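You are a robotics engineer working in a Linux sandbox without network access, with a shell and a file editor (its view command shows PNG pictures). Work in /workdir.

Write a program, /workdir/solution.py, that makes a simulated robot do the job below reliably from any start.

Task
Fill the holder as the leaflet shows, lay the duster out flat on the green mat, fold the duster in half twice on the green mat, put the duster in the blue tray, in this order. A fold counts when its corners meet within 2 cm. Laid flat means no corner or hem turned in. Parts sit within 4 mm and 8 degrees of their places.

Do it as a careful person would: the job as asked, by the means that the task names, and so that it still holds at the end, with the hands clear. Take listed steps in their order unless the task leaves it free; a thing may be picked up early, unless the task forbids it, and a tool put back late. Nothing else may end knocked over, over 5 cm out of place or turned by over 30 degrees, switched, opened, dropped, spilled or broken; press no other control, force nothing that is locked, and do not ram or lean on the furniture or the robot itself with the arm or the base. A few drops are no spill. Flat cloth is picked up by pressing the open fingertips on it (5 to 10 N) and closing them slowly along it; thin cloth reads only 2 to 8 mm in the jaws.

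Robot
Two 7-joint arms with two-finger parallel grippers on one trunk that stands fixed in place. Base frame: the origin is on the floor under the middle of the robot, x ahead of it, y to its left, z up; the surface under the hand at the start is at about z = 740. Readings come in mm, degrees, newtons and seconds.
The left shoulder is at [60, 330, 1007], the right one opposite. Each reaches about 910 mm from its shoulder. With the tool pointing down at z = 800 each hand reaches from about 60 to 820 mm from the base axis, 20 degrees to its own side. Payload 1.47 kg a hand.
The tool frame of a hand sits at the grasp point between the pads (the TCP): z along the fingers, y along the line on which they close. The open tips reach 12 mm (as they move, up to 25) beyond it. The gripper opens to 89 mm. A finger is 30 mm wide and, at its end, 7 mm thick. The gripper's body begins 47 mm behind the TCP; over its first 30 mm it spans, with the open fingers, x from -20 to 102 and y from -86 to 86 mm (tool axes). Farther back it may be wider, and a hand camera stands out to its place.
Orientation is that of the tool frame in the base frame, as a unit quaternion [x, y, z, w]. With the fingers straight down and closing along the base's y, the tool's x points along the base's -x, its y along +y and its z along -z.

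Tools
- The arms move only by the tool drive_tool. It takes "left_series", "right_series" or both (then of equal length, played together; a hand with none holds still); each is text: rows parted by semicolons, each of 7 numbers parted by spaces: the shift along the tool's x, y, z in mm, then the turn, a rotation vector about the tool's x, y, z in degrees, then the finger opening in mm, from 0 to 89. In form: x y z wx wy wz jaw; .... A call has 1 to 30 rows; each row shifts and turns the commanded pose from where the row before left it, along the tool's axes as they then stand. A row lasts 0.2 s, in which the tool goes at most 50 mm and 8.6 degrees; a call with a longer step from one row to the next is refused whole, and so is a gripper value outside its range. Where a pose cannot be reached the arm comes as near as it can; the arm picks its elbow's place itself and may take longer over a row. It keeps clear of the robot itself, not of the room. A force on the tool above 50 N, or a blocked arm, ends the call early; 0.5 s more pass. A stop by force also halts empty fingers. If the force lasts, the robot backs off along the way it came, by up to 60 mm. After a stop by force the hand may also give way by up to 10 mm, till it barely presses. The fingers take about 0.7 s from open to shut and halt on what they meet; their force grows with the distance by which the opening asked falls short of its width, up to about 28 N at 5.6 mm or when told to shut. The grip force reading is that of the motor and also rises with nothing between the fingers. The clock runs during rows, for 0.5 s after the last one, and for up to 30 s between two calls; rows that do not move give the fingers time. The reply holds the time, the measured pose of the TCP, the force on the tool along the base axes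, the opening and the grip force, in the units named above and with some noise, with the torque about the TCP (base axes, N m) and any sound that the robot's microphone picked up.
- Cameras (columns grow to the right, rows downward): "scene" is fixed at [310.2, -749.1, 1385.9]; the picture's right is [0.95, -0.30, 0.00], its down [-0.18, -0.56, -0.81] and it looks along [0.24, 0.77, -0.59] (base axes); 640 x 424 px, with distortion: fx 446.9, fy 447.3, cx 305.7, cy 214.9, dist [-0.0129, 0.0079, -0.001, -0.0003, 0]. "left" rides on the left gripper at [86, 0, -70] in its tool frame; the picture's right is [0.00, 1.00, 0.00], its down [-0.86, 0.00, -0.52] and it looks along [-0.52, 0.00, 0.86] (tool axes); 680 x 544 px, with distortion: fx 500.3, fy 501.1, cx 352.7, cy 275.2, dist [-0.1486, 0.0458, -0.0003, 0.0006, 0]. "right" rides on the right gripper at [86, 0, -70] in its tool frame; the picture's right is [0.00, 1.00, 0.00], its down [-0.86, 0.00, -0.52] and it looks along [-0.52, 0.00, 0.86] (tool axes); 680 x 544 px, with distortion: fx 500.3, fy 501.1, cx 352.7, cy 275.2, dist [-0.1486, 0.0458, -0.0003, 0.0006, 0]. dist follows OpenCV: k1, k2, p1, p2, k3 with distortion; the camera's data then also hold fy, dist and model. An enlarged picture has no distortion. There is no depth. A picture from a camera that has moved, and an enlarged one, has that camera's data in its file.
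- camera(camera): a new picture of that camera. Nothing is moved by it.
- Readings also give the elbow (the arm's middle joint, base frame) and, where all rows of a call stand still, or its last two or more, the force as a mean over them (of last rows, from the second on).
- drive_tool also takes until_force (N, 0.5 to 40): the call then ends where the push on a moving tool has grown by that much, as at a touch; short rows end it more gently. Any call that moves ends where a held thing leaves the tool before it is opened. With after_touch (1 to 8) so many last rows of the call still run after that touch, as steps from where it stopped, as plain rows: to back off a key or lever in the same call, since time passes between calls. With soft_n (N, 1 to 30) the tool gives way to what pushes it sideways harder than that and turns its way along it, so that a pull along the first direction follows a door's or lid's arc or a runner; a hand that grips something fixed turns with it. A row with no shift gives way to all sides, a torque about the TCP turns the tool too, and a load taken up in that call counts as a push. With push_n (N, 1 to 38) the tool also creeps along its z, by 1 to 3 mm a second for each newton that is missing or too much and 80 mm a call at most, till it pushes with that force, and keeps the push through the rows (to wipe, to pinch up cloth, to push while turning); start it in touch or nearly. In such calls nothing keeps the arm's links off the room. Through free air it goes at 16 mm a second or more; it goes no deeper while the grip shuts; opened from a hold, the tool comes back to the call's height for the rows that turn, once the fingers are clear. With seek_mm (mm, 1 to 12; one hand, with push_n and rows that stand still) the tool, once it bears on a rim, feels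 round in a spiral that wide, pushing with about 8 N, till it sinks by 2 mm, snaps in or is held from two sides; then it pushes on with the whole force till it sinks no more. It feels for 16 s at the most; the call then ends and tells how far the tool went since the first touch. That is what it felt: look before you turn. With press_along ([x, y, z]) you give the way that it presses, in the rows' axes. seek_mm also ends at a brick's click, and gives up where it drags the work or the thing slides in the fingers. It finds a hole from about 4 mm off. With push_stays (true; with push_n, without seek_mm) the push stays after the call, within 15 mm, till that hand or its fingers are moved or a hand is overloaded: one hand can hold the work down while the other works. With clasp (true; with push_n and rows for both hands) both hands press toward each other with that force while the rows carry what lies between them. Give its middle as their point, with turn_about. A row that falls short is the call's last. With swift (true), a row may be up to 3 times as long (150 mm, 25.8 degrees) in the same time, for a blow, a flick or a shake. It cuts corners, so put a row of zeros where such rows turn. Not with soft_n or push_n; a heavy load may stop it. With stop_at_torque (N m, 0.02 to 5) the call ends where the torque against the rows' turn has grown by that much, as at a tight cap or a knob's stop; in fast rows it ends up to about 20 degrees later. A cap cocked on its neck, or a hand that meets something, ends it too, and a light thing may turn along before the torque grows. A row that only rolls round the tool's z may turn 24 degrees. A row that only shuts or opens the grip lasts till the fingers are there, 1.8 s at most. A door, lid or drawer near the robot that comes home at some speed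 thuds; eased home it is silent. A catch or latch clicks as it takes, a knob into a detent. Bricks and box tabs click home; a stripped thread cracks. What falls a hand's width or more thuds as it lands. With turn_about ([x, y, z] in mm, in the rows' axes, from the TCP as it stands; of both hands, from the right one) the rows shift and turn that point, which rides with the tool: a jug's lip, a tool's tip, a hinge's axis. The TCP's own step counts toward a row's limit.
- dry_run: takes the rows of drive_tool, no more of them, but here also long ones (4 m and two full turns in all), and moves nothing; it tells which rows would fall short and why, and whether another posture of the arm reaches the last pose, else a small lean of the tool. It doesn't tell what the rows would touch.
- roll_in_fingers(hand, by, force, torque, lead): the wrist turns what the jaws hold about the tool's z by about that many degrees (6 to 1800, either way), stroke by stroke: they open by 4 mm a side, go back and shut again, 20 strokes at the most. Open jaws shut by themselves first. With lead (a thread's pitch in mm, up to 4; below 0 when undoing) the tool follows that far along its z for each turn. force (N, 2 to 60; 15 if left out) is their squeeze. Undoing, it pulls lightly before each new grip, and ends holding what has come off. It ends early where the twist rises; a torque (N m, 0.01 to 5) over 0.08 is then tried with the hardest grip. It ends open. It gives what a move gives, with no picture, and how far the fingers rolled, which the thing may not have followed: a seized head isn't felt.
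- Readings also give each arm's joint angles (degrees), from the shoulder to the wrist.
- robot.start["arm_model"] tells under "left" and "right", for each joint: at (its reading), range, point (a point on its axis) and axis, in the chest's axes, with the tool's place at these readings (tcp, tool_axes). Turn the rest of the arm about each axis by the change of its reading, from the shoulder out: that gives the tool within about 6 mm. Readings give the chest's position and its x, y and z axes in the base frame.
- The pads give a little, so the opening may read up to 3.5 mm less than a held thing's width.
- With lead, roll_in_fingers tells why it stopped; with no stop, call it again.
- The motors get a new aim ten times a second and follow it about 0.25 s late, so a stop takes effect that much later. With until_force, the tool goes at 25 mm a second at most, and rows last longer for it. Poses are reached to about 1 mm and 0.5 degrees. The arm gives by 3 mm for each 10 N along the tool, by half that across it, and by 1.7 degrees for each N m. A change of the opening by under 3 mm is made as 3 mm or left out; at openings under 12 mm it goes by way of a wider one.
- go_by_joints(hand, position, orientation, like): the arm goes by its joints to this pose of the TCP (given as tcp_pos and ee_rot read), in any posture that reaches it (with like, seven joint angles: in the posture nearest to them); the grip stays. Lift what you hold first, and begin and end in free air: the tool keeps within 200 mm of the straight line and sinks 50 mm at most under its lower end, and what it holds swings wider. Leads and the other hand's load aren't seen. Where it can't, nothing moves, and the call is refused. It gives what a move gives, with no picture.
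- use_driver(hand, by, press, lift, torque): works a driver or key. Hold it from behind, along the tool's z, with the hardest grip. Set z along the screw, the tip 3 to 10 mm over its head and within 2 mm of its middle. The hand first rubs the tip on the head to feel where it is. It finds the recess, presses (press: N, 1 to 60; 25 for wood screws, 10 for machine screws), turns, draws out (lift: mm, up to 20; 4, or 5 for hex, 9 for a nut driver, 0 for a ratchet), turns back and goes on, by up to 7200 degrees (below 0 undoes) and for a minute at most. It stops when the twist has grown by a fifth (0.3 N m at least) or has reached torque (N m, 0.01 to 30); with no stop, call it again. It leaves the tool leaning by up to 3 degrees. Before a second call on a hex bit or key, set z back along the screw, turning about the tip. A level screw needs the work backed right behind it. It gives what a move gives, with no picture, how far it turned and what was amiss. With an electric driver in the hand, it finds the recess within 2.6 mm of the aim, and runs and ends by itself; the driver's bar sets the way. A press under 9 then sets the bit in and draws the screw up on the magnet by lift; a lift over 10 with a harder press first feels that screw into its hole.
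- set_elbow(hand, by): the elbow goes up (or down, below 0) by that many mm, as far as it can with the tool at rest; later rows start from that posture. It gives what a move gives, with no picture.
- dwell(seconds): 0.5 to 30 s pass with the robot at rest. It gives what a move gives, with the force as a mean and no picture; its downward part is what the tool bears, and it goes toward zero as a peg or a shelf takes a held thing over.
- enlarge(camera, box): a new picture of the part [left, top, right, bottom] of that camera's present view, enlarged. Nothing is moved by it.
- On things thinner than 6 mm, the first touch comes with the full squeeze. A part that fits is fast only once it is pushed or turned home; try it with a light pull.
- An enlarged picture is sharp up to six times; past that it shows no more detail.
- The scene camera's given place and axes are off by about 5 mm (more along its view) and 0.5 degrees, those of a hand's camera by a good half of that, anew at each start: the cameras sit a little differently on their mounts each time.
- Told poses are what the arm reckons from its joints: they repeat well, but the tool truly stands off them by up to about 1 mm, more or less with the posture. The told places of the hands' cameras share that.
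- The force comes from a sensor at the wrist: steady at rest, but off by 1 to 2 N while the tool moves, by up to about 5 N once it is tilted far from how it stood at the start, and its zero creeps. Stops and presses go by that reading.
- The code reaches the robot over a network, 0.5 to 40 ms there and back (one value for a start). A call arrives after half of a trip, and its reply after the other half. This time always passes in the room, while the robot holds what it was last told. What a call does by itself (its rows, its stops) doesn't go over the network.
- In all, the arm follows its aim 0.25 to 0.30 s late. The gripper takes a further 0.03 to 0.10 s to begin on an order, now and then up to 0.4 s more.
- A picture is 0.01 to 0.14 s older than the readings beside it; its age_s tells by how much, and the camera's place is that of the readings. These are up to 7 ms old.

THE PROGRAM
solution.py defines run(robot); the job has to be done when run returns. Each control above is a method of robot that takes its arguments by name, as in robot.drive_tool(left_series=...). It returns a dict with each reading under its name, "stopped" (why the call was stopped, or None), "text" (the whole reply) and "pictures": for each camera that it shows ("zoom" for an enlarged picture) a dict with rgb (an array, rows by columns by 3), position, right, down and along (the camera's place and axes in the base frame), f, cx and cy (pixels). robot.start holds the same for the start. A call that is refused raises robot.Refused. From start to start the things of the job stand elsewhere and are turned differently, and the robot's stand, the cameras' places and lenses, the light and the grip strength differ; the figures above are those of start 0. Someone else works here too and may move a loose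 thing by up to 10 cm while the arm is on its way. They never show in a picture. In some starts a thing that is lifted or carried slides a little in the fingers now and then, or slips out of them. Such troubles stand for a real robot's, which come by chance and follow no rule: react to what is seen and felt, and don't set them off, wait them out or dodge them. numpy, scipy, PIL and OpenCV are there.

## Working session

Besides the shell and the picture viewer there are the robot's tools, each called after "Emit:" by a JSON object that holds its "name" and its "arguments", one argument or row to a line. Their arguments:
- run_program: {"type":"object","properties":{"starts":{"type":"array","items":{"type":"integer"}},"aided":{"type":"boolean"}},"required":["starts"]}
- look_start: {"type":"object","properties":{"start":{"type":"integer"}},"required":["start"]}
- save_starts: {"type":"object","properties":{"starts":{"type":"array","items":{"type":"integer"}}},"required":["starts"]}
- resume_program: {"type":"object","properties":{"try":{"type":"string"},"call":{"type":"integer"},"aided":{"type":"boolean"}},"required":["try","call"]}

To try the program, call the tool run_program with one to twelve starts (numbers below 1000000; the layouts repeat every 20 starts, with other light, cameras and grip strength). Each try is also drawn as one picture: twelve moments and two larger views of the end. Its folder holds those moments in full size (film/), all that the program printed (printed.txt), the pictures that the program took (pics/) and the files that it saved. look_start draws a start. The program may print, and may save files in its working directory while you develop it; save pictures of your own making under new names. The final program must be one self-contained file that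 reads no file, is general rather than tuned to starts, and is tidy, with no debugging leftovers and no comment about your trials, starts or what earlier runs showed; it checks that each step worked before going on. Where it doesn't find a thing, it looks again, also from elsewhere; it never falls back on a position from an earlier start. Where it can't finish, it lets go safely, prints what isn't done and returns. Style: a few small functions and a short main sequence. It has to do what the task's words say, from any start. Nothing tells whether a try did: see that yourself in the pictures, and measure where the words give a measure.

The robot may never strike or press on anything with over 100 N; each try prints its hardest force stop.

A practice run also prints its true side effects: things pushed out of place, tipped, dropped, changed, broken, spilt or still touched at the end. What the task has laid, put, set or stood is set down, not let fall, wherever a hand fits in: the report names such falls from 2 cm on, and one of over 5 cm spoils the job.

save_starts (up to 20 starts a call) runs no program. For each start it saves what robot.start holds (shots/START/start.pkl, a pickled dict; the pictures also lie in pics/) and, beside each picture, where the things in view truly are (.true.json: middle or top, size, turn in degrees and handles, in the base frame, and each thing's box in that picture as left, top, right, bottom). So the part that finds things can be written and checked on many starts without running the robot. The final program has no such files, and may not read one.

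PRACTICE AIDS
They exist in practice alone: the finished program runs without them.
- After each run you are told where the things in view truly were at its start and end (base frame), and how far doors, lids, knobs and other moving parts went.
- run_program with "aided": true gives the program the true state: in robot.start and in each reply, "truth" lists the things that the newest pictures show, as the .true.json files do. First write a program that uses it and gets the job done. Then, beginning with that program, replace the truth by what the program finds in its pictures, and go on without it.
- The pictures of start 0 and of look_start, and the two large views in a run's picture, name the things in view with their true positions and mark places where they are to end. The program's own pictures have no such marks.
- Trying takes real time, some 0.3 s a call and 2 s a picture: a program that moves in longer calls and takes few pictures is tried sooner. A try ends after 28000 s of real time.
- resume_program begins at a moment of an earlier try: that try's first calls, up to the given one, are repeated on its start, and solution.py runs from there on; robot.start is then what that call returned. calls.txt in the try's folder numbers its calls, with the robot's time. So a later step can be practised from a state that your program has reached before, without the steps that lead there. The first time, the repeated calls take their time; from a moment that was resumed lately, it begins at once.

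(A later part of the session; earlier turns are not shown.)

```bash
cd /workdir && ls && wc -l src/*.py && cat src/1_head.py src/3_arms.py
```

```text
base.py
build.sh
heaps.py
last.sh
log.txt
mont.py
ov.py
pics
pk.py
runs
shots
sm.py
sm.sh
solution.py
src
src_021
src_022
src_027
start0
sub.py
t1.py
t10.py
t11.py
t12.py
t13.py
t14.py
t15.py
t2.py
t3.py
t4.py
t5.py
t6.py
t7.py
t8.py
t9.py
util.py
v
z.sh
zz.sh
  142 src/1_head.py
  292 src/2_vision.py
  206 src/3_arms.py
  373 src/4_holder.py
  637 src/5_cloth.py
   70 src/6_main.py
  113 src/dev.py
   11 src/x.py
   14 src/y.py
 1858 total
"""Fill the wooden holder, then lay the duster flat, fold it twice and put it in the tray.

Lengths are in mm and angles in degrees, in the robot's base frame. A hand's pose is
(x, y, z, yaw, lean, roll), with the fingers straight down where lean and roll are 0.
"""
from collections import namedtuple
from contextlib import suppress
from copy import copy
from itertools import combinations, permutations, product

import cv2
import numpy as np
from scipy import ndimage
from scipy.optimize import least_squares
from scipy.spatial import cKDTree
from scipy.spatial.transform import Rotation

UP = np.array([0.0, 0.0, 1.0])
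SIDE = {"left": 1, "right": -1}
OPEN = 89
CAMERA = np.array([86.0, 0.0, -70.0])
PLUMB_LEAN = -31
TABLE_Z, MAT_Z, HOLDER_Z = 740.0, 742.0, 768.0
MAT_SIZE, TRAY_SIZE, HOLDER_SIZE = (340, 340), (190, 190), (232, 58)
HOLE_DEPTH, HOLE_PLAY = 19, 0.8

# A part is a stack of bands: (bottom, top, bottom radius, top radius, colour).
Part = namedtuple("Part", "name hole radius height grip_height key bands")
PARTS = (
    Part("spray bottle", -92, 17, 114, 67, 1,
         ((0, 20, 17, 17, "white"), (20, 68, 17, 17, "blue"), (68, 78, 17, 17, "white"),
          (78, 90, 17, 9, "white"), (90, 102, 9, 9, "black"), (102, 114, 6.5, 6.5, "white"))),
    Part("glue stick", -47, 11, 88, 74, 2,
         ((0, 12, 10.5, 10.5, "purple"), (12, 64, 11, 11, "white"), (64, 88, 10.7, 10.7, "purple"))),
    Part("grease pot", 3, 22, 48, 42, 1, ((0, 36, 22, 22, "cream"), (36, 48, 22.3, 22.3, "red"))),
    Part("oil bottle", 56, 14, 98, 48, 3,
         ((0, 23, 14, 14, "yellow"), (23, 54, 14, 14, "green"), (54, 58, 14, 14, "yellow"),
          (58, 68, 14, 7, "yellow"), (68, 76, 7.3, 7.3, "green"), (76, 98, 7.3, 2, "green"))),
    Part("nozzle tube", 97, 8, 64, 52, 0, ((0, 51, 8, 8, "yellow"), (51, 64, 8, 8, "black"))),
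)

Flat = namedtuple("Flat", "centre yaw size")
Stance = namedtuple("Stance", "foot axis")


class Unfinished(Exception):
    """A step could not be done."""


# ---------------------------------------------------------------- geometry

def unit(v):
    return v / np.maximum(np.linalg.norm(v, axis=-1, keepdims=True), 1e-9)


def length(v):
    return np.linalg.norm(v, axis=-1)


def wrap(angle):
    return (angle + 180) % 360 - 180


def heading(angle):
    angle = np.radians(angle)
    return np.stack([np.cos(angle), np.sin(angle), np.zeros_like(angle)], axis=-1)


def bearing(v):
    return np.degrees(np.arctan2(v[..., 1], v[..., 0]))


def at_height(point, z):
    return np.array([point[0], point[1], z], float)


def ramp(value, zero, one):
    return np.clip((value - zero) / (one - zero), 0, 1)


def grid(centre, half, step):
    """Level square grid of points, indexed [x, y]."""
    ticks = np.arange(-half, half + step / 2, step)
    x, y = np.meshgrid(ticks, ticks, indexing="ij")
    return centre + np.stack([x, y, np.zeros_like(x)], axis=-1)


def corners_of(flat):
    signs = np.array([[1, 1], [-1, 1], [-1, -1], [1, -1]])
    return flat.centre + (signs * flat.size / 2) @ heading([flat.yaw, flat.yaw + 90])


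def outside(flat, points):
    """Level distance of points from a rectangle, below 0 inside it."""
    over = np.abs((points - flat.centre) @ heading([flat.yaw, flat.yaw + 90]).T) - np.divide(flat.size, 2)
    return length(np.maximum(over, 0)) + np.minimum(over.max(axis=-1), 0)


def ring(axis, count):
    """Unit vectors all round an axis."""
    u = unit(np.cross(axis, UP if abs(axis[2]) < 0.7 else [1.0, 0, 0]))
    return heading(np.arange(count) * 360 / count)[:, :2] @ [u, np.cross(axis, u)]


def tool_axes(pose):
    """Rotation matrix whose columns are the tool's axes."""
    yaw, lean, roll = pose[-3:]
    return Rotation.from_euler("ZYX", [yaw, -lean, roll], degrees=True).as_matrix() * [-1, 1, -1]


def pose_of(place, axes):
    yaw, pitch, roll = Rotation.from_matrix(axes * [-1, 1, -1]).as_euler("ZYX", degrees=True)
    return np.array([*place, yaw, -pitch, roll])


def pose_with(tool_point, place, yaw, lean=0, roll=0):
    """The pose that brings a point given in the tool frame to a place."""
    return np.array([*(place - tool_axes((yaw, lean, roll)) @ tool_point), yaw, lean, roll])


def shifted(pose, shift):
    return np.array([*(pose[:3] + shift), *pose[3:]])


def tip_reach(jaw):
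    """How far the fingertips stand beyond the TCP at an opening."""
    return np.sqrt(55 ** 2 - (jaw / 2 - 9) ** 2) - 30


def finger_boxes(jaw):
    """The fingers as boxes (x range, y range, z range) in the tool frame."""
    tip, inner = tip_reach(jaw), jaw / 2
    return [((-wide, wide), (side * inner, side * (inner + thick)), (tip - back, tip - front))
            for side in (1, -1)
            for wide, thick, front, back in ((15, 7, 0, 20), (15, 13, 20, 42), (13, 22, 42, 54), (13, 34, 54, 72))]


def box_points(box, step):
    ticks = [np.linspace(a, b, int(abs(b - a) / step) + 2) for a, b in box]
    return np.stack(np.meshgrid(*ticks), axis=-1).reshape(-1, 3)


# ---------------------------------------------------------------- the arms

PLAIN_POSTURE = [-10, -35, 0, 135, 0, 63, 0]


def shoulder(hand):
    return np.array([60.0, 330.0 * SIDE[hand], 1007.0])


def other(hand):
    return "left" if hand == "right" else "right"


def easy_yaw(hand, place):
    """The yaw at which the wrist is in the middle of its range."""
    return bearing(place[:3] - shoulder(hand)) + 180 * SIDE[hand]


def strain(hand, pose):
    """How awkward a pose is for an arm; over 100 it is out of reach."""
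    along = tool_axes(pose)[:, 2]
    flange = pose[:3] - 247 * along
    span = flange - shoulder(hand)
    wrist = span - 76 * unit(span - (span @ along) * along)
    stretch = length(wrist)
    elbow = np.arccos(np.clip((stretch ** 2 + 351 ** 2 - 298 ** 2) / (702 * stretch), -1, 1))
    forearm = np.degrees(np.arcsin(wrist[2] / stretch) - elbow) - 13
    bend = forearm + 90 - np.degrees(np.arctan2(along @ heading(bearing(span)), -along[2]))
    twist = abs(wrap(pose[3] - easy_yaw(hand, flange)))
    return (max(0, stretch - 560) / 5 + max(0, 240 - stretch) / 3 + 100 * (not 160 < stretch < 635)
            + 30 * ramp(bend, 15, -5) + twist / 15 + 10 * max(0, twist - 158))


def gripper_boxes(jaw):
    """The fingers, knuckles, body, camera and plug as boxes in the tool frame."""
    knuckles = 68 + jaw / 5
    return np.array(finger_boxes(jaw) + [
        ((-11, 11), (-knuckles, knuckles), (-80, -38)), ((-24, 24), (-64, 64), (-80, -47)),
        ((-38, 38), (-60, 60), (-250, -80)), ((68, 106), (-22, 22), (-110, -58)), ((-70, 0), (-21, 21), (-150, -88))])


def clearance(pose, jaw, obstacles):
    """The gap between the gripper and a cloud of points, or 20 if it is wider."""
    boxes = gripper_boxes(jaw)
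    local = (obstacles - pose[:3]) @ tool_axes(pose)
    local = local[((local > boxes.min(axis=(0, 2)) - 20) & (local < boxes.max(axis=(0, 2)) + 20)).all(axis=1)]
    over = np.abs(local[:, None] - boxes.mean(axis=2)) - np.ptp(boxes, axis=2) / 2
    return (length(np.maximum(over, 0)) + np.minimum(over.max(axis=2), 0)).min(initial=20)


def crowding(pose, jaw, obstacles):
    """A cost for coming near things; over 100 the gripper would touch them."""
    gap = clearance(pose, jaw, obstacles)
    return max(0, 20 - gap) + 10 * max(0, 8 - gap)


def gripper_points(pose, jaw):
    return pose[:3] + np.vstack([box_points(box, 25) for box in gripper_boxes(jaw)]) @ tool_axes(pose).T


def hands_meet(steps, jaws):
    """Whether the two grippers would touch each other on their way through some poses."""
    gaps = [clearance(left, jaws["left"], gripper_points(right, jaws["right"]))
            for left, right in zip(steps["left"], steps["right"])]
    return min(gaps) < min(6, gaps[0] - 2)


def view_pose(hand, eye, yaw=180):
    """A pose within reach from which the camera looks down from eye, or from near it at the same spot."""
    back = unit(at_height(shoulder(hand), eye[2]) - eye)
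    for retreat in range(0, 400, 20):
        slant = np.degrees(np.arctan2(retreat * back @ heading(yaw), eye[2] - TABLE_Z))
        pose = pose_with(CAMERA, eye + retreat * back, yaw, PLUMB_LEAN - slant)
        if strain(hand, pose) < 100:
            break
    return pose


def as_text(rows):
    return ";".join(" ".join(f"{value:.3f}" for value in row) for row in rows)


class Arms:
    """Moves the two hands through poses and takes their pictures."""

    def __init__(self, robot):
        self.robot = robot
        self.state = robot.dwell(seconds=0.5)
        self.jaws = dict.fromkeys(SIDE, OPEN)
        self.white = {}
        self.unreached = {}

    def pose(self, hand):
        pose = pose_of(self.state[hand + "_tcp_pos"], Rotation.from_quat(self.state[hand + "_ee_rot"]).as_matrix())
        about = easy_yaw(hand, pose) + SIDE[hand] * self.state[hand + "_joint angles"][6]
        pose[3] = about + wrap(pose[3] - about)
        return pose

    def opening(self, hand):
        return float(np.clip(self.state[hand + "_opening"], 0, OPEN))

    def force(self, hand):
        return np.array(self.state.get(hand + "_mean force", self.state[hand + "_force"]))

    def drive(self, rows, **options):
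        """Play rows for one or both hands; tell whether they ran to their end."""
        count = len(next(iter(rows.values())))
        for part in np.array_split(np.arange(count), -(-count // 30)):
            series = {hand + "_series": as_text([steps[k] for k in part]) for hand, steps in rows.items()}
            self.state = self.robot.drive_tool(**series, **options)
            if self.state["stopped"]:
                return False
        return True

    def route(self, hand, path):
        route = np.vstack([self.unreached.get(hand, self.pose(hand)), path])
        for pose in route[1:]:
            pose[3] = easy_yaw(hand, pose) + wrap(pose[3] - easy_yaw(hand, pose))
        return route

    def rows(self, hand, poses):
        return [[*((b[:3] - a[:3]) @ tool_axes(a)),
                 *Rotation.from_matrix(tool_axes(a).T @ tool_axes(b)).as_rotvec(degrees=True),
                 self.jaws[hand]] for a, b in zip(poses, poses[1:])]

    def move(self, paths, speed=230, jaw=None, settle=0, **options):
        """Take each hand through its poses, in step with the other; tell whether they got there."""
        routes = {hand: self.route(hand, path) for hand, path in paths.items()}
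        if jaw is not None:
            self.jaws.update(dict.fromkeys(paths, jaw))
        legs = np.diff(list(routes.values()), axis=1)
        needed = np.maximum(length(legs[..., :3]) / (0.2 * speed),
                            np.minimum(np.abs(legs[..., 3:]).sum(axis=-1), 1.3 * length(legs[..., 3:])) / 8.4)
        times = np.r_[0, np.cumsum(needed.max(axis=0) + 1e-6)]
        ticks = np.linspace(0, times[-1], int(times[-1]) + 2)
        steps = {hand: [self.pose(hand)] * len(ticks) for hand in SIDE}
        for hand, route in routes.items():
            steps[hand] = list(np.stack([np.interp(ticks, times, column) for column in route.T], axis=1))
        if hands_meet(steps, self.jaws):
            return False
        rows = {hand: self.rows(hand, steps[hand] + steps[hand][-1:] * settle) for hand in routes}
        arrived = ran = self.drive(rows, **options)
        for hand, route in routes.items():
            self.unreached.pop(hand, None)
            if ran and hand + " hand out of reach" in self.state["text"]:
                self.unreached[hand] = route[-1]
                arrived = arrived and length(route[-1, :3] - self.pose(hand)[:3]) < 8
        return arrived

    def shift(self, hands, by, **options):
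        return self.move({hand: shifted(self.pose(hand), by) for hand in hands}, **options)

    def grip(self, hands, jaw, steps=1, **options):
        rows = {hand: [[0] * 6 + [width] for width in [*np.linspace(self.opening(hand), jaw, steps + 1)[1:], jaw]]
                for hand in hands}
        self.jaws.update(dict.fromkeys(hands, jaw))
        return self.drive(rows, **options)

    def press_down(self, hand, force, rows, **options):
        down = (-UP @ tool_axes(self.pose(hand))).tolist()
        return self.drive({hand: [[0] * 6 + [self.jaws[hand]]] * rows}, push_n=force, press_along=down, **options)

    def travel(self, poses, height=920, **options):
        """Go to poses by a way that stays over a height."""
        paths = {}
        for hand, goal in poses.items():
            ends = [self.pose(hand), goal]
            paths[hand] = [shifted(end, UP * max(0, height - end[2])) for end in ends] + [goal]
        return self.move(paths, **options)

    def travel_alone(self, hand, pose, **options):
        """Go to a pose while the other hand makes room."""
        away = {other(hand): self.rest_pose(other(hand))}
        if length(self.pose("left")[:3] - self.pose("right")[:3]) < 280:
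            self.travel(away, **options)
        return self.travel({hand: pose, **away}, **options)

    def untwist(self):
        """Bring an empty arm that has wound itself up back into its plain posture."""
        for hand in SIDE:
            if np.abs(self.state[hand + "_joint angles"])[[0, 2, 4]].max() > 100:
                rest = self.rest_pose(hand)
                self.travel_alone(hand, rest, height=1000)
                with suppress(self.robot.Refused):
                    self.state = self.robot.go_by_joints(
                        hand=hand, position=rest[:3].tolist(), like=PLAIN_POSTURE,
                        orientation=Rotation.from_matrix(tool_axes(rest)).as_quat().tolist())
                    self.unreached.pop(hand, None)

    @staticmethod
    def rest_pose(hand):
        return np.array([430, 400 * SIDE[hand], 1060, 180, -15, 0], float)

    def look(self, hand):
        shot = self.robot.camera(camera=hand)["pictures"][hand]
        if hand not in self.white:
            self.white[hand] = white_of(shot["rgb"])
        return Picture(shot, self.white[hand], self.pose(hand), self.opening(hand))

    def look_with_both(self, centre, height, apart=190, yaw=180):
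        """Pictures from both hands, side by side over a place."""
        self.travel({hand: view_pose(hand, at_height(centre, TABLE_Z + height) + [0, side * apart, 0], side * yaw)
                     for hand, side in SIDE.items()}, jaw=OPEN, settle=1)
        return [self.look(hand) for hand in SIDE]
```

```bash
cd /workdir && cat src/5_cloth.py | head -520
```

```text
# ---------------------------------------------------------------- seeing the duster

DUSTER = 275
CLOTH_Z = 746.0
Corner = namedtuple("Corner", "tip inward angle sides")
Cloth = namedtuple("Cloth", "outline centre area corners frame whole")


def outline_corners(outline):
    """The pointed and the widest places of a closed outline that runs anticlockwise in steps of 1 mm."""
    before, after = np.roll(outline, 22, axis=0) - outline, np.roll(outline, -22, axis=0) - outline
    angles = (bearing(before) - bearing(after)) % 360
    places = list(np.flatnonzero((angles < 128) & (angles == ndimage.minimum_filter1d(angles, 41, mode="wrap"))))
    breadth = outline @ np.cross(longest_chord(outline), UP)
    places += [k for k in (np.argmin(breadth), np.argmax(breadth))
               if length(outline[places] - outline[k]).min(initial=99) > 40]
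    corners = []
    for k in places:
        runs = [outline[(k + way * np.arange(4, 400)) % len(outline)] - outline[k] for way in (1, -1)]
        sides = [run[max((n for n in range(20, len(run), 6)
                          if np.abs(np.cross(run[:n], unit(run[n]))[:, 2]).max() < 3 + n / 30), default=15)] for run in runs]
        inward = bearing(runs[0][30]) + (bearing(runs[1][30]) - bearing(runs[0][30])) % 360 / 2
        corners.append(Corner(outline[k], inward, angles[k], np.array(sides)))
    return corners


def longest_chord(outline):
    chords = (outline[::5] - outline[::5, None]).reshape(-1, 3)
    return chords[np.argmax(length(chords))]


def frame_of(outline):
    """Where the four edges of a roughly rectangular outline meet: far left, near left, near right, far right."""
    box = cv2.boxPoints(cv2.minAreaRect(outline[:, :2].astype(np.float32)))
    frame = np.c_[box, outline[:4, 2]]
    frame = frame[np.argsort(bearing(frame - frame.mean(axis=0)))]
    frame = np.roll(frame, -np.argmin(unit(edges_of(frame))[:, 0]), axis=0)
    for _ in range(3):
        normals = np.cross(unit(edges_of(frame)), UP)[:, :2]
        for k, corner in enumerate(frame):
            distances = length(outline - corner)
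            nearby = outline[distances < distances.min() + 55, :2]
            both = normals[[k - 1, k]]
            corner[:2] = np.linalg.lstsq(both, (nearby @ both.T).max(axis=0), rcond=None)[0]
    return frame


def edges_of(frame):
    return np.roll(frame, -1, axis=0) - frame


def see_cloth(picture, table):
    """The duster's outline on the table as one picture shows it, or None."""
    points = grid(picture.on_level(picture.eye + picture.axes[2], CLOTH_Z), 450, 1)
    pixels = picture.pixels(points)
    shown = picture.clear.copy()
    holder = [corners_of(table.holder._replace(size=np.add(HOLDER_SIZE, 6))) - depth * UP for depth in (0, 28)]
    solids = [np.vstack(holder)] + [np.vstack([table.hole(part) + ring(UP, 12) * (part.radius + 6) + level * UP
                                               for level in (0, part.height - 12)]) for part in PARTS]
    for solid in solids:
        cv2.fillConvexPoly(shown, cv2.convexHull(picture.pixels(solid).astype(np.int32)), 0)
    mask = ndimage.binary_opening(sample(picture.colours["yellow"] * shown, pixels) > 0.5)
    contours, _ = cv2.findContours(mask.T.astype(np.uint8), cv2.RETR_EXTERNAL, cv2.CHAIN_APPROX_NONE)
    contour = max(contours, key=cv2.contourArea, default=None)
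    if contour is None or cv2.contourArea(contour) < 2500:
        return None
    cells = tuple(contour[::1 if cv2.contourArea(contour, True) > 0 else -1, 0].T)
    hidden = ndimage.binary_dilation(sample(picture.clear, pixels) < 0.5, iterations=3, border_value=1)[cells]
    rim = ndimage.gaussian_filter1d(points[cells], 1.2, axis=0, mode="wrap")
    along = np.r_[0, np.cumsum(length(np.diff(rim, axis=0)))]
    outline = np.stack([np.interp(np.arange(along[-1]), along, column) for column in rim.T], axis=1)
    corners = [corner for corner in outline_corners(outline)
               if length(rim[hidden] - corner.tip).min(initial=99) > 12 and corner.tip[0] > table.near_edge() + 6]
    moments = cv2.moments(contour)
    centre = points[0, 0] + [moments["m10"] / moments["m00"], moments["m01"] / moments["m00"], 0]
    return Cloth(outline, centre, moments["m00"], corners, frame_of(outline), hidden.sum() < 10)


def look_at_cloth(arms, table):
    """Look down on the whole duster, from as many places as it takes."""
    arms.untwist()
    if table.duster is None:
        table.duster = np.median([*table.heap, table.mat.centre], axis=0)
    elsewhere = iter(table.mat.centre + [x, y, 0] for x, y in product((0, -150, 200), (0, 280, -280)))
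    for height in (470,) + (560,) * 8:
        aim = table.duster
        hand = "left" if aim[1] > 0 else "right"
        eye = at_height(aim, TABLE_Z + height) - [0.12 * height, 0, 0]
        arms.travel_alone(hand, view_pose(hand, eye), jaw=OPEN, settle=1)
        cloth = see_cloth(arms.look(hand), table)
        table.duster = cloth.centre if cloth else next(elsewhere)
        if cloth and (cloth.whole or height > 500 and length(aim - cloth.centre) < 15):
            return cloth
    raise Unfinished("the duster was not found")


def dents(cloth):
    """How much is missing from the outline at each corner of its frame."""
    return length(cloth.outline - cloth.frame[:, None]).min(axis=1)


def openness(cloth):
    """The share of the duster that shows from above."""
    return cloth.area / DUSTER ** 2


def hem_spots(cloth):
    """The four corners of the frame and the middles of its four edges."""
    return np.vstack([cloth.frame, cloth.frame + edges_of(cloth.frame) / 2])


def flaws(cloth):
    """How much of a spread duster seems to be turned in at each of its hem spots."""
    middles, edges = hem_spots(cloth)[4:], edges_of(cloth.frame)
    hems = cloth.outline[np.argmin(length(cloth.outline - middles[:, None]), axis=1)]
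    short = DUSTER - length(edges)
    narrow = DUSTER - length(hems - np.roll(hems, 2, axis=0))
    hollow = ((middles - hems) * np.cross(unit(edges), UP)).sum(axis=1)
    return np.r_[np.max([dents(cloth), short - 4, np.roll(short, 1) - 4], axis=0), np.maximum(narrow - 8, hollow - 4)]


def misfit(cloth, size):
    """By how much the outline is farther from a full rectangle of a size than corners that meet would leave it."""
    over = np.sort(length(edges_of(cloth.frame))) - np.repeat(size, 2)
    return max(over.max() - 12, -over.min() - 14, dents(cloth).max() - 12, 100 * (0.86 - cloth.area / np.prod(size)))


def lies_alike(before, after):
    """Whether the duster has kept its shape."""
    sides = [np.sort(length(edges_of(cloth.frame))) for cloth in (before, after)]
    return np.abs(sides[1] - sides[0]).max() < 12 and dents(after).max() < dents(before).max() + 5


# ---------------------------------------------------------------- handling the duster

BITE, AJAR, NUDGE = 36, 16, 30
LEANS = [(lean, 0) for lean in (0, -12, 12, -24, 24, -36, 36)]
TILTS = sorted(product((0, -15, 15, -35, 35), repeat=2), key=lambda tilt: np.hypot(*tilt))

# A pinch starts at a pose with the fingers a bite apart, and drifts by a shift while they close.
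Pinch = namedtuple("Pinch", "cost pose bite drift")


def cheapest(plans):
    return min(plans, key=lambda plan: plan[0])


def fingertips(pose):
    return pose[:3] + tool_axes(pose)[:, 2] * tip_reach(0)


def tip_pose(place, *angles):
    """The pose with the shut fingertips over a place and their lowest corner at its height."""
    return pose_with([0, 0, tip_reach(0)], place + UP * (np.abs(tool_axes(angles)[2, :2]) @ [15, 7]), *angles)


def easy_pose(hand, place, yaw, obstacles, tilts=TILTS, jaw=BITE):
    """The cost and the pose of the most upright way to bring the fingertips to a place and shut them there."""
    best = (np.inf, None)
    for tilt in tilts:
        pose = tip_pose(place, yaw, *tilt)
        cost = 0.7 * np.hypot(*tilt) + strain(hand, pose)
        if cost < best[0]:
            best = cheapest([best, (cost + max(crowding(pose, width, obstacles) for width in {0, jaw}), pose)])
    return best


def walled(obstacles, place, partner):
    """The obstacles and a wall that keeps a hand at a place clear of the other hand at its own."""
    toward = unit(partner - place)
    wall = grid(np.zeros(3), 160, 16).reshape(-1, 3) @ [np.cross(toward, UP), UP, toward]
    return np.vstack([obstacles, wall + (place + partner) / 2 - 10 * toward + 170 * UP])


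def turn_cost(hand, poses):
    """A cost for a hand that would have to turn the long way round between poses."""
    yaws = [easy_yaw(hand, pose) + wrap(pose[3] - easy_yaw(hand, pose)) for pose in poses]
    return 200 * (np.abs(np.diff(yaws)) > 180).sum()


def holding(arms, hands):
    """Those of the hands that have cloth between their fingers."""
    return [hand for hand in hands if arms.jaws[hand] == 0 and arms.opening(hand) > 0.9]


def span(arms):
    return fingertips(arms.pose("left")) - fingertips(arms.pose("right"))


def parted(poses, by):
    """The poses of the hands, a distance farther apart."""
    middle = np.mean([fingertips(pose) for pose in poses.values()], axis=0)
    return {hand: shifted(pose, unit(at_height(fingertips(pose) - middle, 0)) * by / 2) for hand, pose in poses.items()}


def poses_of(arms, hands, rise=0):
    return {hand: shifted(arms.pose(hand), rise * UP) for hand in hands}


def way_out(hand, pose):
    """The poses over a pose and beside that, through which a hand comes and goes while the other one is near."""
    high = shifted(pose, max(0, 900 - pose[2]) * UP)
    return [high, shifted(high, [min(0, 560 - high[0]), 110 * SIDE[hand], 0])]


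def approach(arms, pinches, above):
    """Bring the hands over their pinches; tell whether they got there."""
    overs = {hand: shifted(pinch.pose, above * UP) for hand, pinch in pinches.items()}
    arms.jaws.update({hand: pinch.bite for hand, pinch in pinches.items()})
    if len(overs) == 1:
        return arms.travel_alone(*overs.popitem(), height=900)
    ways = {hand: way_out(hand, pose) for hand, pose in overs.items()}
    if not arms.travel({hand: way[1] for hand, way in ways.items()}, 900):
        return False
    arrived = arms.move({hand: [way[0], overs[hand]] for hand, way in ways.items()})
    if not arrived:
        arms.move(ways)
    return arrived


def slide_fingers(arms, drifts, jaw=0):
    """Press the fingertips on the cloth and bring them slowly to an opening, while each hand drifts by its shift."""
    arms.drive({hand: [[0] * 6 + [arms.jaws[hand]]] * 4 for hand in drifts}, push_n=6.5)
    count = int(max(abs(arms.opening(hand) - jaw) for hand in drifts) / 4.4)
    rows = {}
    for hand, drift in drifts.items():
        widths = np.linspace(arms.opening(hand), jaw, count + 1)
        x, y, z = drift @ tool_axes(arms.pose(hand)) / count
        rows[hand] = [[x, y, z + tip_reach(a) - tip_reach(b), 0, 0, 0, b] for a, b in zip(widths, widths[1:])]
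        rows[hand].append([0] * 6 + [jaw])
        arms.jaws[hand] = jaw
    arms.drive(rows, push_n=6.5)


def pinch_up(arms, pinches):
    """Pinch the cloth, with a wider bite for a hand that misses; tell whether every hand holds some."""
    for wider in (0, 12):
        empty = {hand: pinch for hand, pinch in pinches.items() if not holding(arms, [hand])}
        if empty:
            arms.jaws.update({hand: pinch.bite + wider for hand, pinch in empty.items()})
            arms.move({hand: [shifted(pinch.pose, 14 * UP), shifted(pinch.pose, -16 * UP)]
                       for hand, pinch in empty.items()}, speed=25, until_force=3)
            slide_fingers(arms, {hand: pinch.drift for hand, pinch in empty.items()})
            arms.shift(empty, 18 * UP, speed=60)
    return len(holding(arms, pinches)) == len(pinches)


def withdraw(arms, hands):
    arms.move({hand: way_out(hand, arms.pose(hand)) for hand in hands}, speed=180)


def release(arms, hands, onward=0 * UP):
    """Open the fingers, brush what they held over by a shift, and withdraw."""
    arms.grip(hands, 26, steps=2)
    arms.shift(hands, onward + 6 * UP, speed=80)
    withdraw(arms, hands)


def take_cloth(arms, pinches):
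    """Pinch the cloth with every hand, or else leave it as it lay; tell whether it is held."""
    held = pinch_up(arms, pinches)
    if not held:
        release(arms, pinches)
    return held


# ---------------------------------------------------------------- laying the duster flat

def plan_place(table, width=DUSTER):
    """The cost and the middle of a free place for the duster, as much on the mat as can be."""
    size = (DUSTER, width)
    cover = box_points([(-side / 2, side / 2) for side in (*size, 0)], 15)
    shifts = grid(np.zeros(3), 90, 5).reshape(-1, 3)
    places = table.mat.centre + shifts
    holder, tray = (outside(flat, places[:, None] + cover).min(axis=1) for flat in (table.holder, table.tray))
    off_mat = np.maximum(np.abs(shifts[:, :2]) - np.subtract(MAT_SIZE, size) / 2 + 8, 0)
    cost = (0.2 * length(shifts) + off_mat.sum(axis=1) + 4 * np.maximum(off_mat[:, 0] - 12, 0)
            + 0.5 * np.maximum(65 - holder, 0) + 6 * np.maximum(14 - holder, 0)
            + 0.5 * np.maximum(40 + (DUSTER - width) / 3 - tray, 0) + 4 * np.maximum(16 - tray, 0))
    return cost.min(), at_height(places[np.argmin(cost)], CLOTH_Z)


def laying_place(table, width=DUSTER):
    return plan_place(table, width)[1]


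def plan_nudge(table, name, quarter):
    """What the duster's place would cost with the tray or the holder pushed a little by one side, and how to push."""
    flat, after = getattr(table, name), copy(table)
    way = heading(flat.yaw + 90 * quarter)
    setattr(after, name, flat._replace(centre=flat.centre + NUDGE * way))
    bounds = Flat(table.mat.centre + [20, 0, 0], 0, (420, 780))
    if outside(bounds, corners_of(getattr(after, name))).max() > 0:
        return np.inf, name, way, None, None
    place = at_height(flat.centre - way * (flat.size[quarter % 2] / 2 + 28), TABLE_Z + 10)
    obstacles, jaw = table.obstacles(), min(70, flat.size[1 - quarter % 2] - 22)
    obstacles[obstacles[:, 2] > HOLDER_Z + 5] -= 15 * way
    cost, pose, hand = cheapest((*easy_pose(hand, place, bearing(way) + flip, obstacles, LEANS[:3], jaw), hand)
                                for hand, flip in product(SIDE, (0, 180)))
    return plan_place(after)[0] + max(0, cost - 60), name, way, hand, Pinch(cost, pose, jaw, None)


def make_room(arms, table):
    """Where the tray or the holder leaves too little of the mat for the duster, slide it aside by a little."""
    look_at_tray(arms, table)
    before, _ = plan_place(table)
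    if before > 60 and not table.nudged:
        after, name, way, hand, push = cheapest(plan_nudge(table, *how) for how in product(("tray", "holder"), range(4)))
        if after < before - 25 and approach(arms, {hand: push}, 40):
            if arms.move({hand: push.pose}, speed=25, until_force=4):
                arms.shift([hand], (NUDGE + 13) * way, speed=20, until_force=12)
            arms.shift([hand], -15 * way, speed=60)
            withdraw(arms, [hand])
            table.nudged = True
            look_at_tray(arms, table)
            fill_holder(arms, table)


def corner_pinches(hand, corner, point, line, obstacles):
    """The ways to pinch a corner at a point, into a pleat that runs about along a line."""
    for flip, turn in product((0, 180), (0, -25, 25, -50, 50)):
        cost, pose = easy_pose(hand, point, line + flip + turn, obstacles, LEANS)
        across = tool_axes(pose)[:, 1]
        yield Pinch(cost + abs(turn) / 2, pose, BITE, 0.45 * BITE * across * (across @ heading(corner.inward)))


def trail_path(table, hand, pose):
    """The cost and the poses of a way to lift the duster with one hand and trail it across the mat."""
    obstacles, place, side = table.obstacles(), laying_place(table), SIDE[hand]
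    way = [at_height(fingertips(pose), 940)]
    way += [place + [x, 50 + side * y, z] for x, y, z in ((-20, -170, 360), (-35, 150, 35), (-35, 175, 10))]
    costs, path = zip(*(easy_pose(hand, point, side * 90, obstacles) for point in way))
    return max(costs), [shifted(pose, max(0, 900 - pose[2]) * UP), *path]


def trail_across(arms, table, hand):
    arms.move({hand: trail_path(table, hand, arms.pose(hand))[1]}, speed=140)
    release(arms, [hand], 20 * heading(SIDE[hand] * 90))
    table.duster, table.trailed = laying_place(table), heading(SIDE[hand] * 90)


def drag_out(arms, table, corner):
    """Lift the duster by one corner and trail it across the mat; tell whether that was tried."""
    obstacles, point = table.obstacles(), corner.tip + 12 * heading(corner.inward)
    _, hand, pinch = cheapest((pinch.cost - 15 * side, hand, pinch) for hand, side in SIDE.items()
                              for pinch in corner_pinches(hand, corner, point, corner.inward, obstacles))
    if pinch.cost > 100 or not approach(arms, {hand: pinch}, 45):
        return False
    if take_cloth(arms, {hand: pinch}):
        trail_across(arms, table, hand)
    return True


def salvage(arms, table):
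    """If the duster hangs from a hand where it should lie, trail it onto the mat; tell whether it did."""
    for hand in holding(arms, SIDE):
        if fingertips(arms.pose(hand))[2] > CLOTH_Z + 40:
            release(arms, [other(hand)])
            arms.travel({other(hand): arms.rest_pose(other(hand))})
            trail_across(arms, table, hand)
            return True
    return False


def abreast(table, yaws, middle, width, jaw=BITE):
    """The cost and the poses of the hands side by side, with their fingertips a width apart."""
    obstacles = table.obstacles()
    places = {hand: middle + [0, side * width / 2, 0] for hand, side in SIDE.items()}
    plans = {hand: easy_pose(hand, place, yaws[hand], walled(obstacles, place, places[other(hand)]), jaw=jaw)
             for hand, place in places.items()}
    return sum(plan[0] for plan in plans.values()), {hand: plan[1] for hand, plan in plans.items()}


def arm_gap(hand, place, partner):
    """How near the arm that reaches for a place passes by the other hand."""
    return length(np.linspace(shoulder(hand), place, 30)[:-6, :2] - partner[:2]).min()


def plan_spread(table, cloth, pair, deep):
    """The cost, the pinches, the turn that brings the hands abreast and the way to trail, for a left and a right corner.

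    An open duster is trailed so that it turns over: what the pinches have bent under then lies on top.
    """
    line = unit(pair[0].tip - pair[1].tip)
    points = {hand: corner.tip + (34 if deep and corner.angle > 68 else 8) * heading(corner.inward) - 9 * side * line
              for (hand, side), corner in zip(SIDE.items(), pair)}
    turn = wrap(90 - bearing(points["left"] - points["right"]))
    way = np.sign((cloth.centre - pair[0].tip) @ np.cross(line, UP)) if openness(cloth) > 0.62 else 1
    if abs(turn) > 100:
        return np.inf, None, turn, way
    obstacles, place = table.obstacles(), laying_place(table)
    cost, pinches = abs(turn) / 4 + 25 * (way < 0), {}
    for (hand, side), corner in zip(SIDE.items(), pair):
        options, crowd = [], walled(obstacles, points[hand], points[other(hand)])
        for pinch in corner_pinches(hand, corner, points[hand], bearing(line), crowd):
            landing = place + np.array([way, side, 0]) * (DUSTER / 2 - 20)
            putting, end = easy_pose(hand, landing, pinch.pose[3] + turn, obstacles)
            options.append((pinch.cost + min(putting, 60) + strain(hand, end) + turn_cost(hand, [pinch.pose, end]), pinch))
        least, pinches[hand] = cheapest(options)
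        cost += least + 2 * max(0, 170 - arm_gap(hand, points[hand], points[other(hand)])) + 200 * (pinches[hand].cost > 110)
    return cost, pinches, turn, way


def carried(poses, middle, turn, tip=0):
    """The poses of both hands, turned and tipped forward as one, with the middle of their fingertips at a place."""
    start = np.mean([fingertips(pose) for pose in poses.values()], axis=0)
    rotation = Rotation.from_euler("zy", [turn, tip], degrees=True).as_matrix()
    return {hand: pose_of(middle + rotation @ (pose[:3] - start), rotation @ tool_axes(pose)) for hand, pose in poses.items()}


def swing_abreast(arms, middle, turn, tip=0):
    """Lift both hands and carry them to a place, turning them as one."""
    lifted = poses_of(arms, SIDE, 130)
    start = np.mean([fingertips(pose) for pose in lifted.values()], axis=0)
    way = [carried(lifted, start + share * (middle - start), share * turn, share * tip) for share in np.linspace(0, 1, 7)]
    arms.move({hand: [poses[hand] for poses in way] for hand in SIDE}, speed=140, settle=1)


def plan_landing(table, yaws, way, width):
    """The paths on which the hands, a width apart, trail the hanging duster onto its place."""
    excess = max(0, width - DUSTER + 20)
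    place, plans = laying_place(table) + [0, excess / 2, 0], []
    for back, aside in product((0, 12, 25, 50, 90), (0, -15, 15, -40, 40)):
        middle = place + [way * (DUSTER / 2 - 0.4 * excess - back), aside, 4]
        cost, ends = abreast(table, yaws, middle, width, 26)
        plans.append((cost + 3 * back + 1.5 * abs(aside), ends, aside))
    _, ends, aside = cheapest(plans)
    starts = abreast(table, yaws, place + [-way * (DUSTER / 2 + 35), aside, DUSTER + 5], width, 0)[1]
    return {hand: [starts[hand], shifted(starts[hand], [way * 25, 0, -45]),
                   shifted(ends[hand], [-way * 60, 0, 22]), shifted(ends[hand], [-way * 20, 0, 0])] for hand in SIDE}


def spread(arms, table, cloth, pair, deep):
    """Lift the duster by two places, straighten it between them and trail it onto the mat; tell whether that was tried."""
    cost, pinches, turn, way = cheapest(plan_spread(table, cloth, order, deep) for order in (pair, pair[::-1]))
    if cost > 260 or not approach(arms, pinches, 45):
        return False
    if not take_cloth(arms, pinches):
        return True
    table.duster, table.trailed = laying_place(table), way * heading(0)
    swing_abreast(arms, np.array([min(table.duster[0], 460), table.duster[1], CLOTH_Z + DUSTER + 15]), turn)
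    if len(holding(arms, SIDE)) == 2:
        arms.move(parted(poses_of(arms, SIDE), 1.35 * DUSTER - length(span(arms))), speed=10, until_force=2)
        arms.move(parted(poses_of(arms, SIDE), -5))
    if len(holding(arms, SIDE)) == 2:
        arms.move(plan_landing(table, {hand: arms.pose(hand)[3] for hand in SIDE}, way, length(span(arms))), speed=120)
    if not salvage(arms, table):
        release(arms, SIDE, 20 * table.trailed)
    return True


def realness(table, cloth, corner):
    """How likely a pointed place is one of the duster's own corners; those that trailed last hung lowest, and are."""
    behind = (cloth.outline @ table.trailed).min() - corner.tip @ table.trailed
    shape = np.interp(corner.angle, (70, 85, 100, 115), (0.85, 0.7, 0.6, 0.25))
    return max(shape, length(table.trailed) * ramp(behind, -110, -40) * ramp(corner.angle, 180, 110))


def promise(table, cloth, a, b):
    """How likely two pointed places are neighbouring corners of the duster."""
    apart = length(a.tip - b.tip)
    hem = max((a.sides @ unit(b.tip - a.tip)).max(), (b.sides @ unit(a.tip - b.tip)).max())
    beyond = (cloth.outline - a.tip) @ np.cross(unit(b.tip - a.tip), UP)
    diagonal = ramp(apart / length(longest_chord(cloth.outline)), 0.88, 0.96)
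    return (realness(table, cloth, a) * realness(table, cloth, b) * (1 - 0.85 * diagonal)
            * np.interp(apart / DUSTER, (0.4, 0.5, 0.9, 1.06, 1.15), (0, 0.45, 1, 1, 0))
            * (1 - 0.15 * unit(a.tip + b.tip - 2 * cloth.centre)[0] * (openness(cloth) > 0.75))
            * (0.6 + 0.4 * min(hem / apart, 1)) * (1 - 0.7 * ramp(min(beyond.max(), -beyond.min()), 15, 50)))


def open_out(arms, table, cloth, chance, deep):
    """One go at opening the duster, by two likely corners or else by one."""
    pairs = [(promise(table, cloth, *pair) * chance.uniform(0.8, 1), pair) for pair in combinations(cloth.corners, 2)]
    pairs = [pair for score, pair in sorted(pairs, key=lambda choice: -choice[0]) if score > 0.1]
    corners = sorted(cloth.corners, key=lambda corner: -realness(table, cloth, corner) * chance.uniform(0.7, 1)
                     * length(corner.tip - cloth.centre))
    if not (any(spread(arms, table, cloth, pair, deep) for pair in pairs)
            or any(drag_out(arms, table, corner) for corner in corners)):
        raise Unfinished("the duster lies where no hand can take it")


def plan_wipe(table, cloth, hand, spot, reach):
    """The cost, the hand, its first and last pose and the other hand's pose for a wipe out to a spot on the hem."""
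    obstacles, outward, helper = table.obstacles(), unit(spot - cloth.centre), other(hand)
    start, options = spot - reach * outward, []
    pin = cloth.centre + [-55 * outward[0], SIDE[helper] * (110 - 70 * abs(outward[1])), 0]
    for beyond, turn in product((2, -10), range(0, 360, 45)):
        cost, last = easy_pose(hand, spot + beyond * outward, bearing(outward) + turn, obstacles, jaw=AJAR)
        first = shifted(last, -(reach + beyond) * outward)
        options.append((cost + 3 * (2 - beyond) + abs(turn % 180 - 90) / 2 + turn_cost(hand, [first, last])
                        + crowding(first, AJAR, pin + np.outer(range(0, 300, 20), UP)), first, last))
    cost, first, last = cheapest(options)
    crowd = np.vstack([obstacles] + [gripper_points(shifted(first, gap * unit(pin - start)), AJAR) for gap in (0, 25)])
    pinning, hold = cheapest(easy_pose(helper, pin, yaw * SIDE[helper], crowd, jaw=AJAR) for yaw in (90, 180, 270))
    gap = min(arm_gap(hand, start, pin), arm_gap(helper, pin, start))
    return cost + pinning + 2 * max(0, 170 - gap), hand, first, last, hold


def wipe(arms, table, cloth, spot, flaw):
    """Hold the duster down with one hand, and skim outward over it with the other to turn a flap back out."""
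    reach = min(2 * flaw + 45, length(spot - cloth.centre) - 50)
    cost, hand, first, last, hold = cheapest(plan_wipe(table, cloth, hand, spot, reach) for hand in SIDE)
    if cost < 220 and approach(arms, {hand: Pinch(0, first, AJAR, None), other(hand): Pinch(0, hold, AJAR, None)}, 12):
        arms.move({hand: first, other(hand): shifted(hold, -8 * UP)}, speed=25, until_force=3)
        arms.press_down(other(hand), 10, 3, push_stays=True)
        arms.move({hand: [first, last]}, speed=60)
        arms.press_down(hand, 6, 3)
        withdraw(arms, SIDE)


def lies_clear(table, cloth):
    """Whether the duster lies on the mat, as far as there is room, and not on the tray."""
    room = outside(table.mat, corners_of(Flat(laying_place(table), 0, (DUSTER, DUSTER)))).max()
    off_mat = np.quantile(outside(table.mat, cloth.outline), 0.9)
    return off_mat < max(room, 0) + 12 and outside(table.tray, cloth.outline).min() > -4


def smooth(arms, table, allowed):
    """Wipe out what is turned in round an open duster, and the corners that were held; give how it then lies."""
    wiped = np.zeros(8, bool)
```

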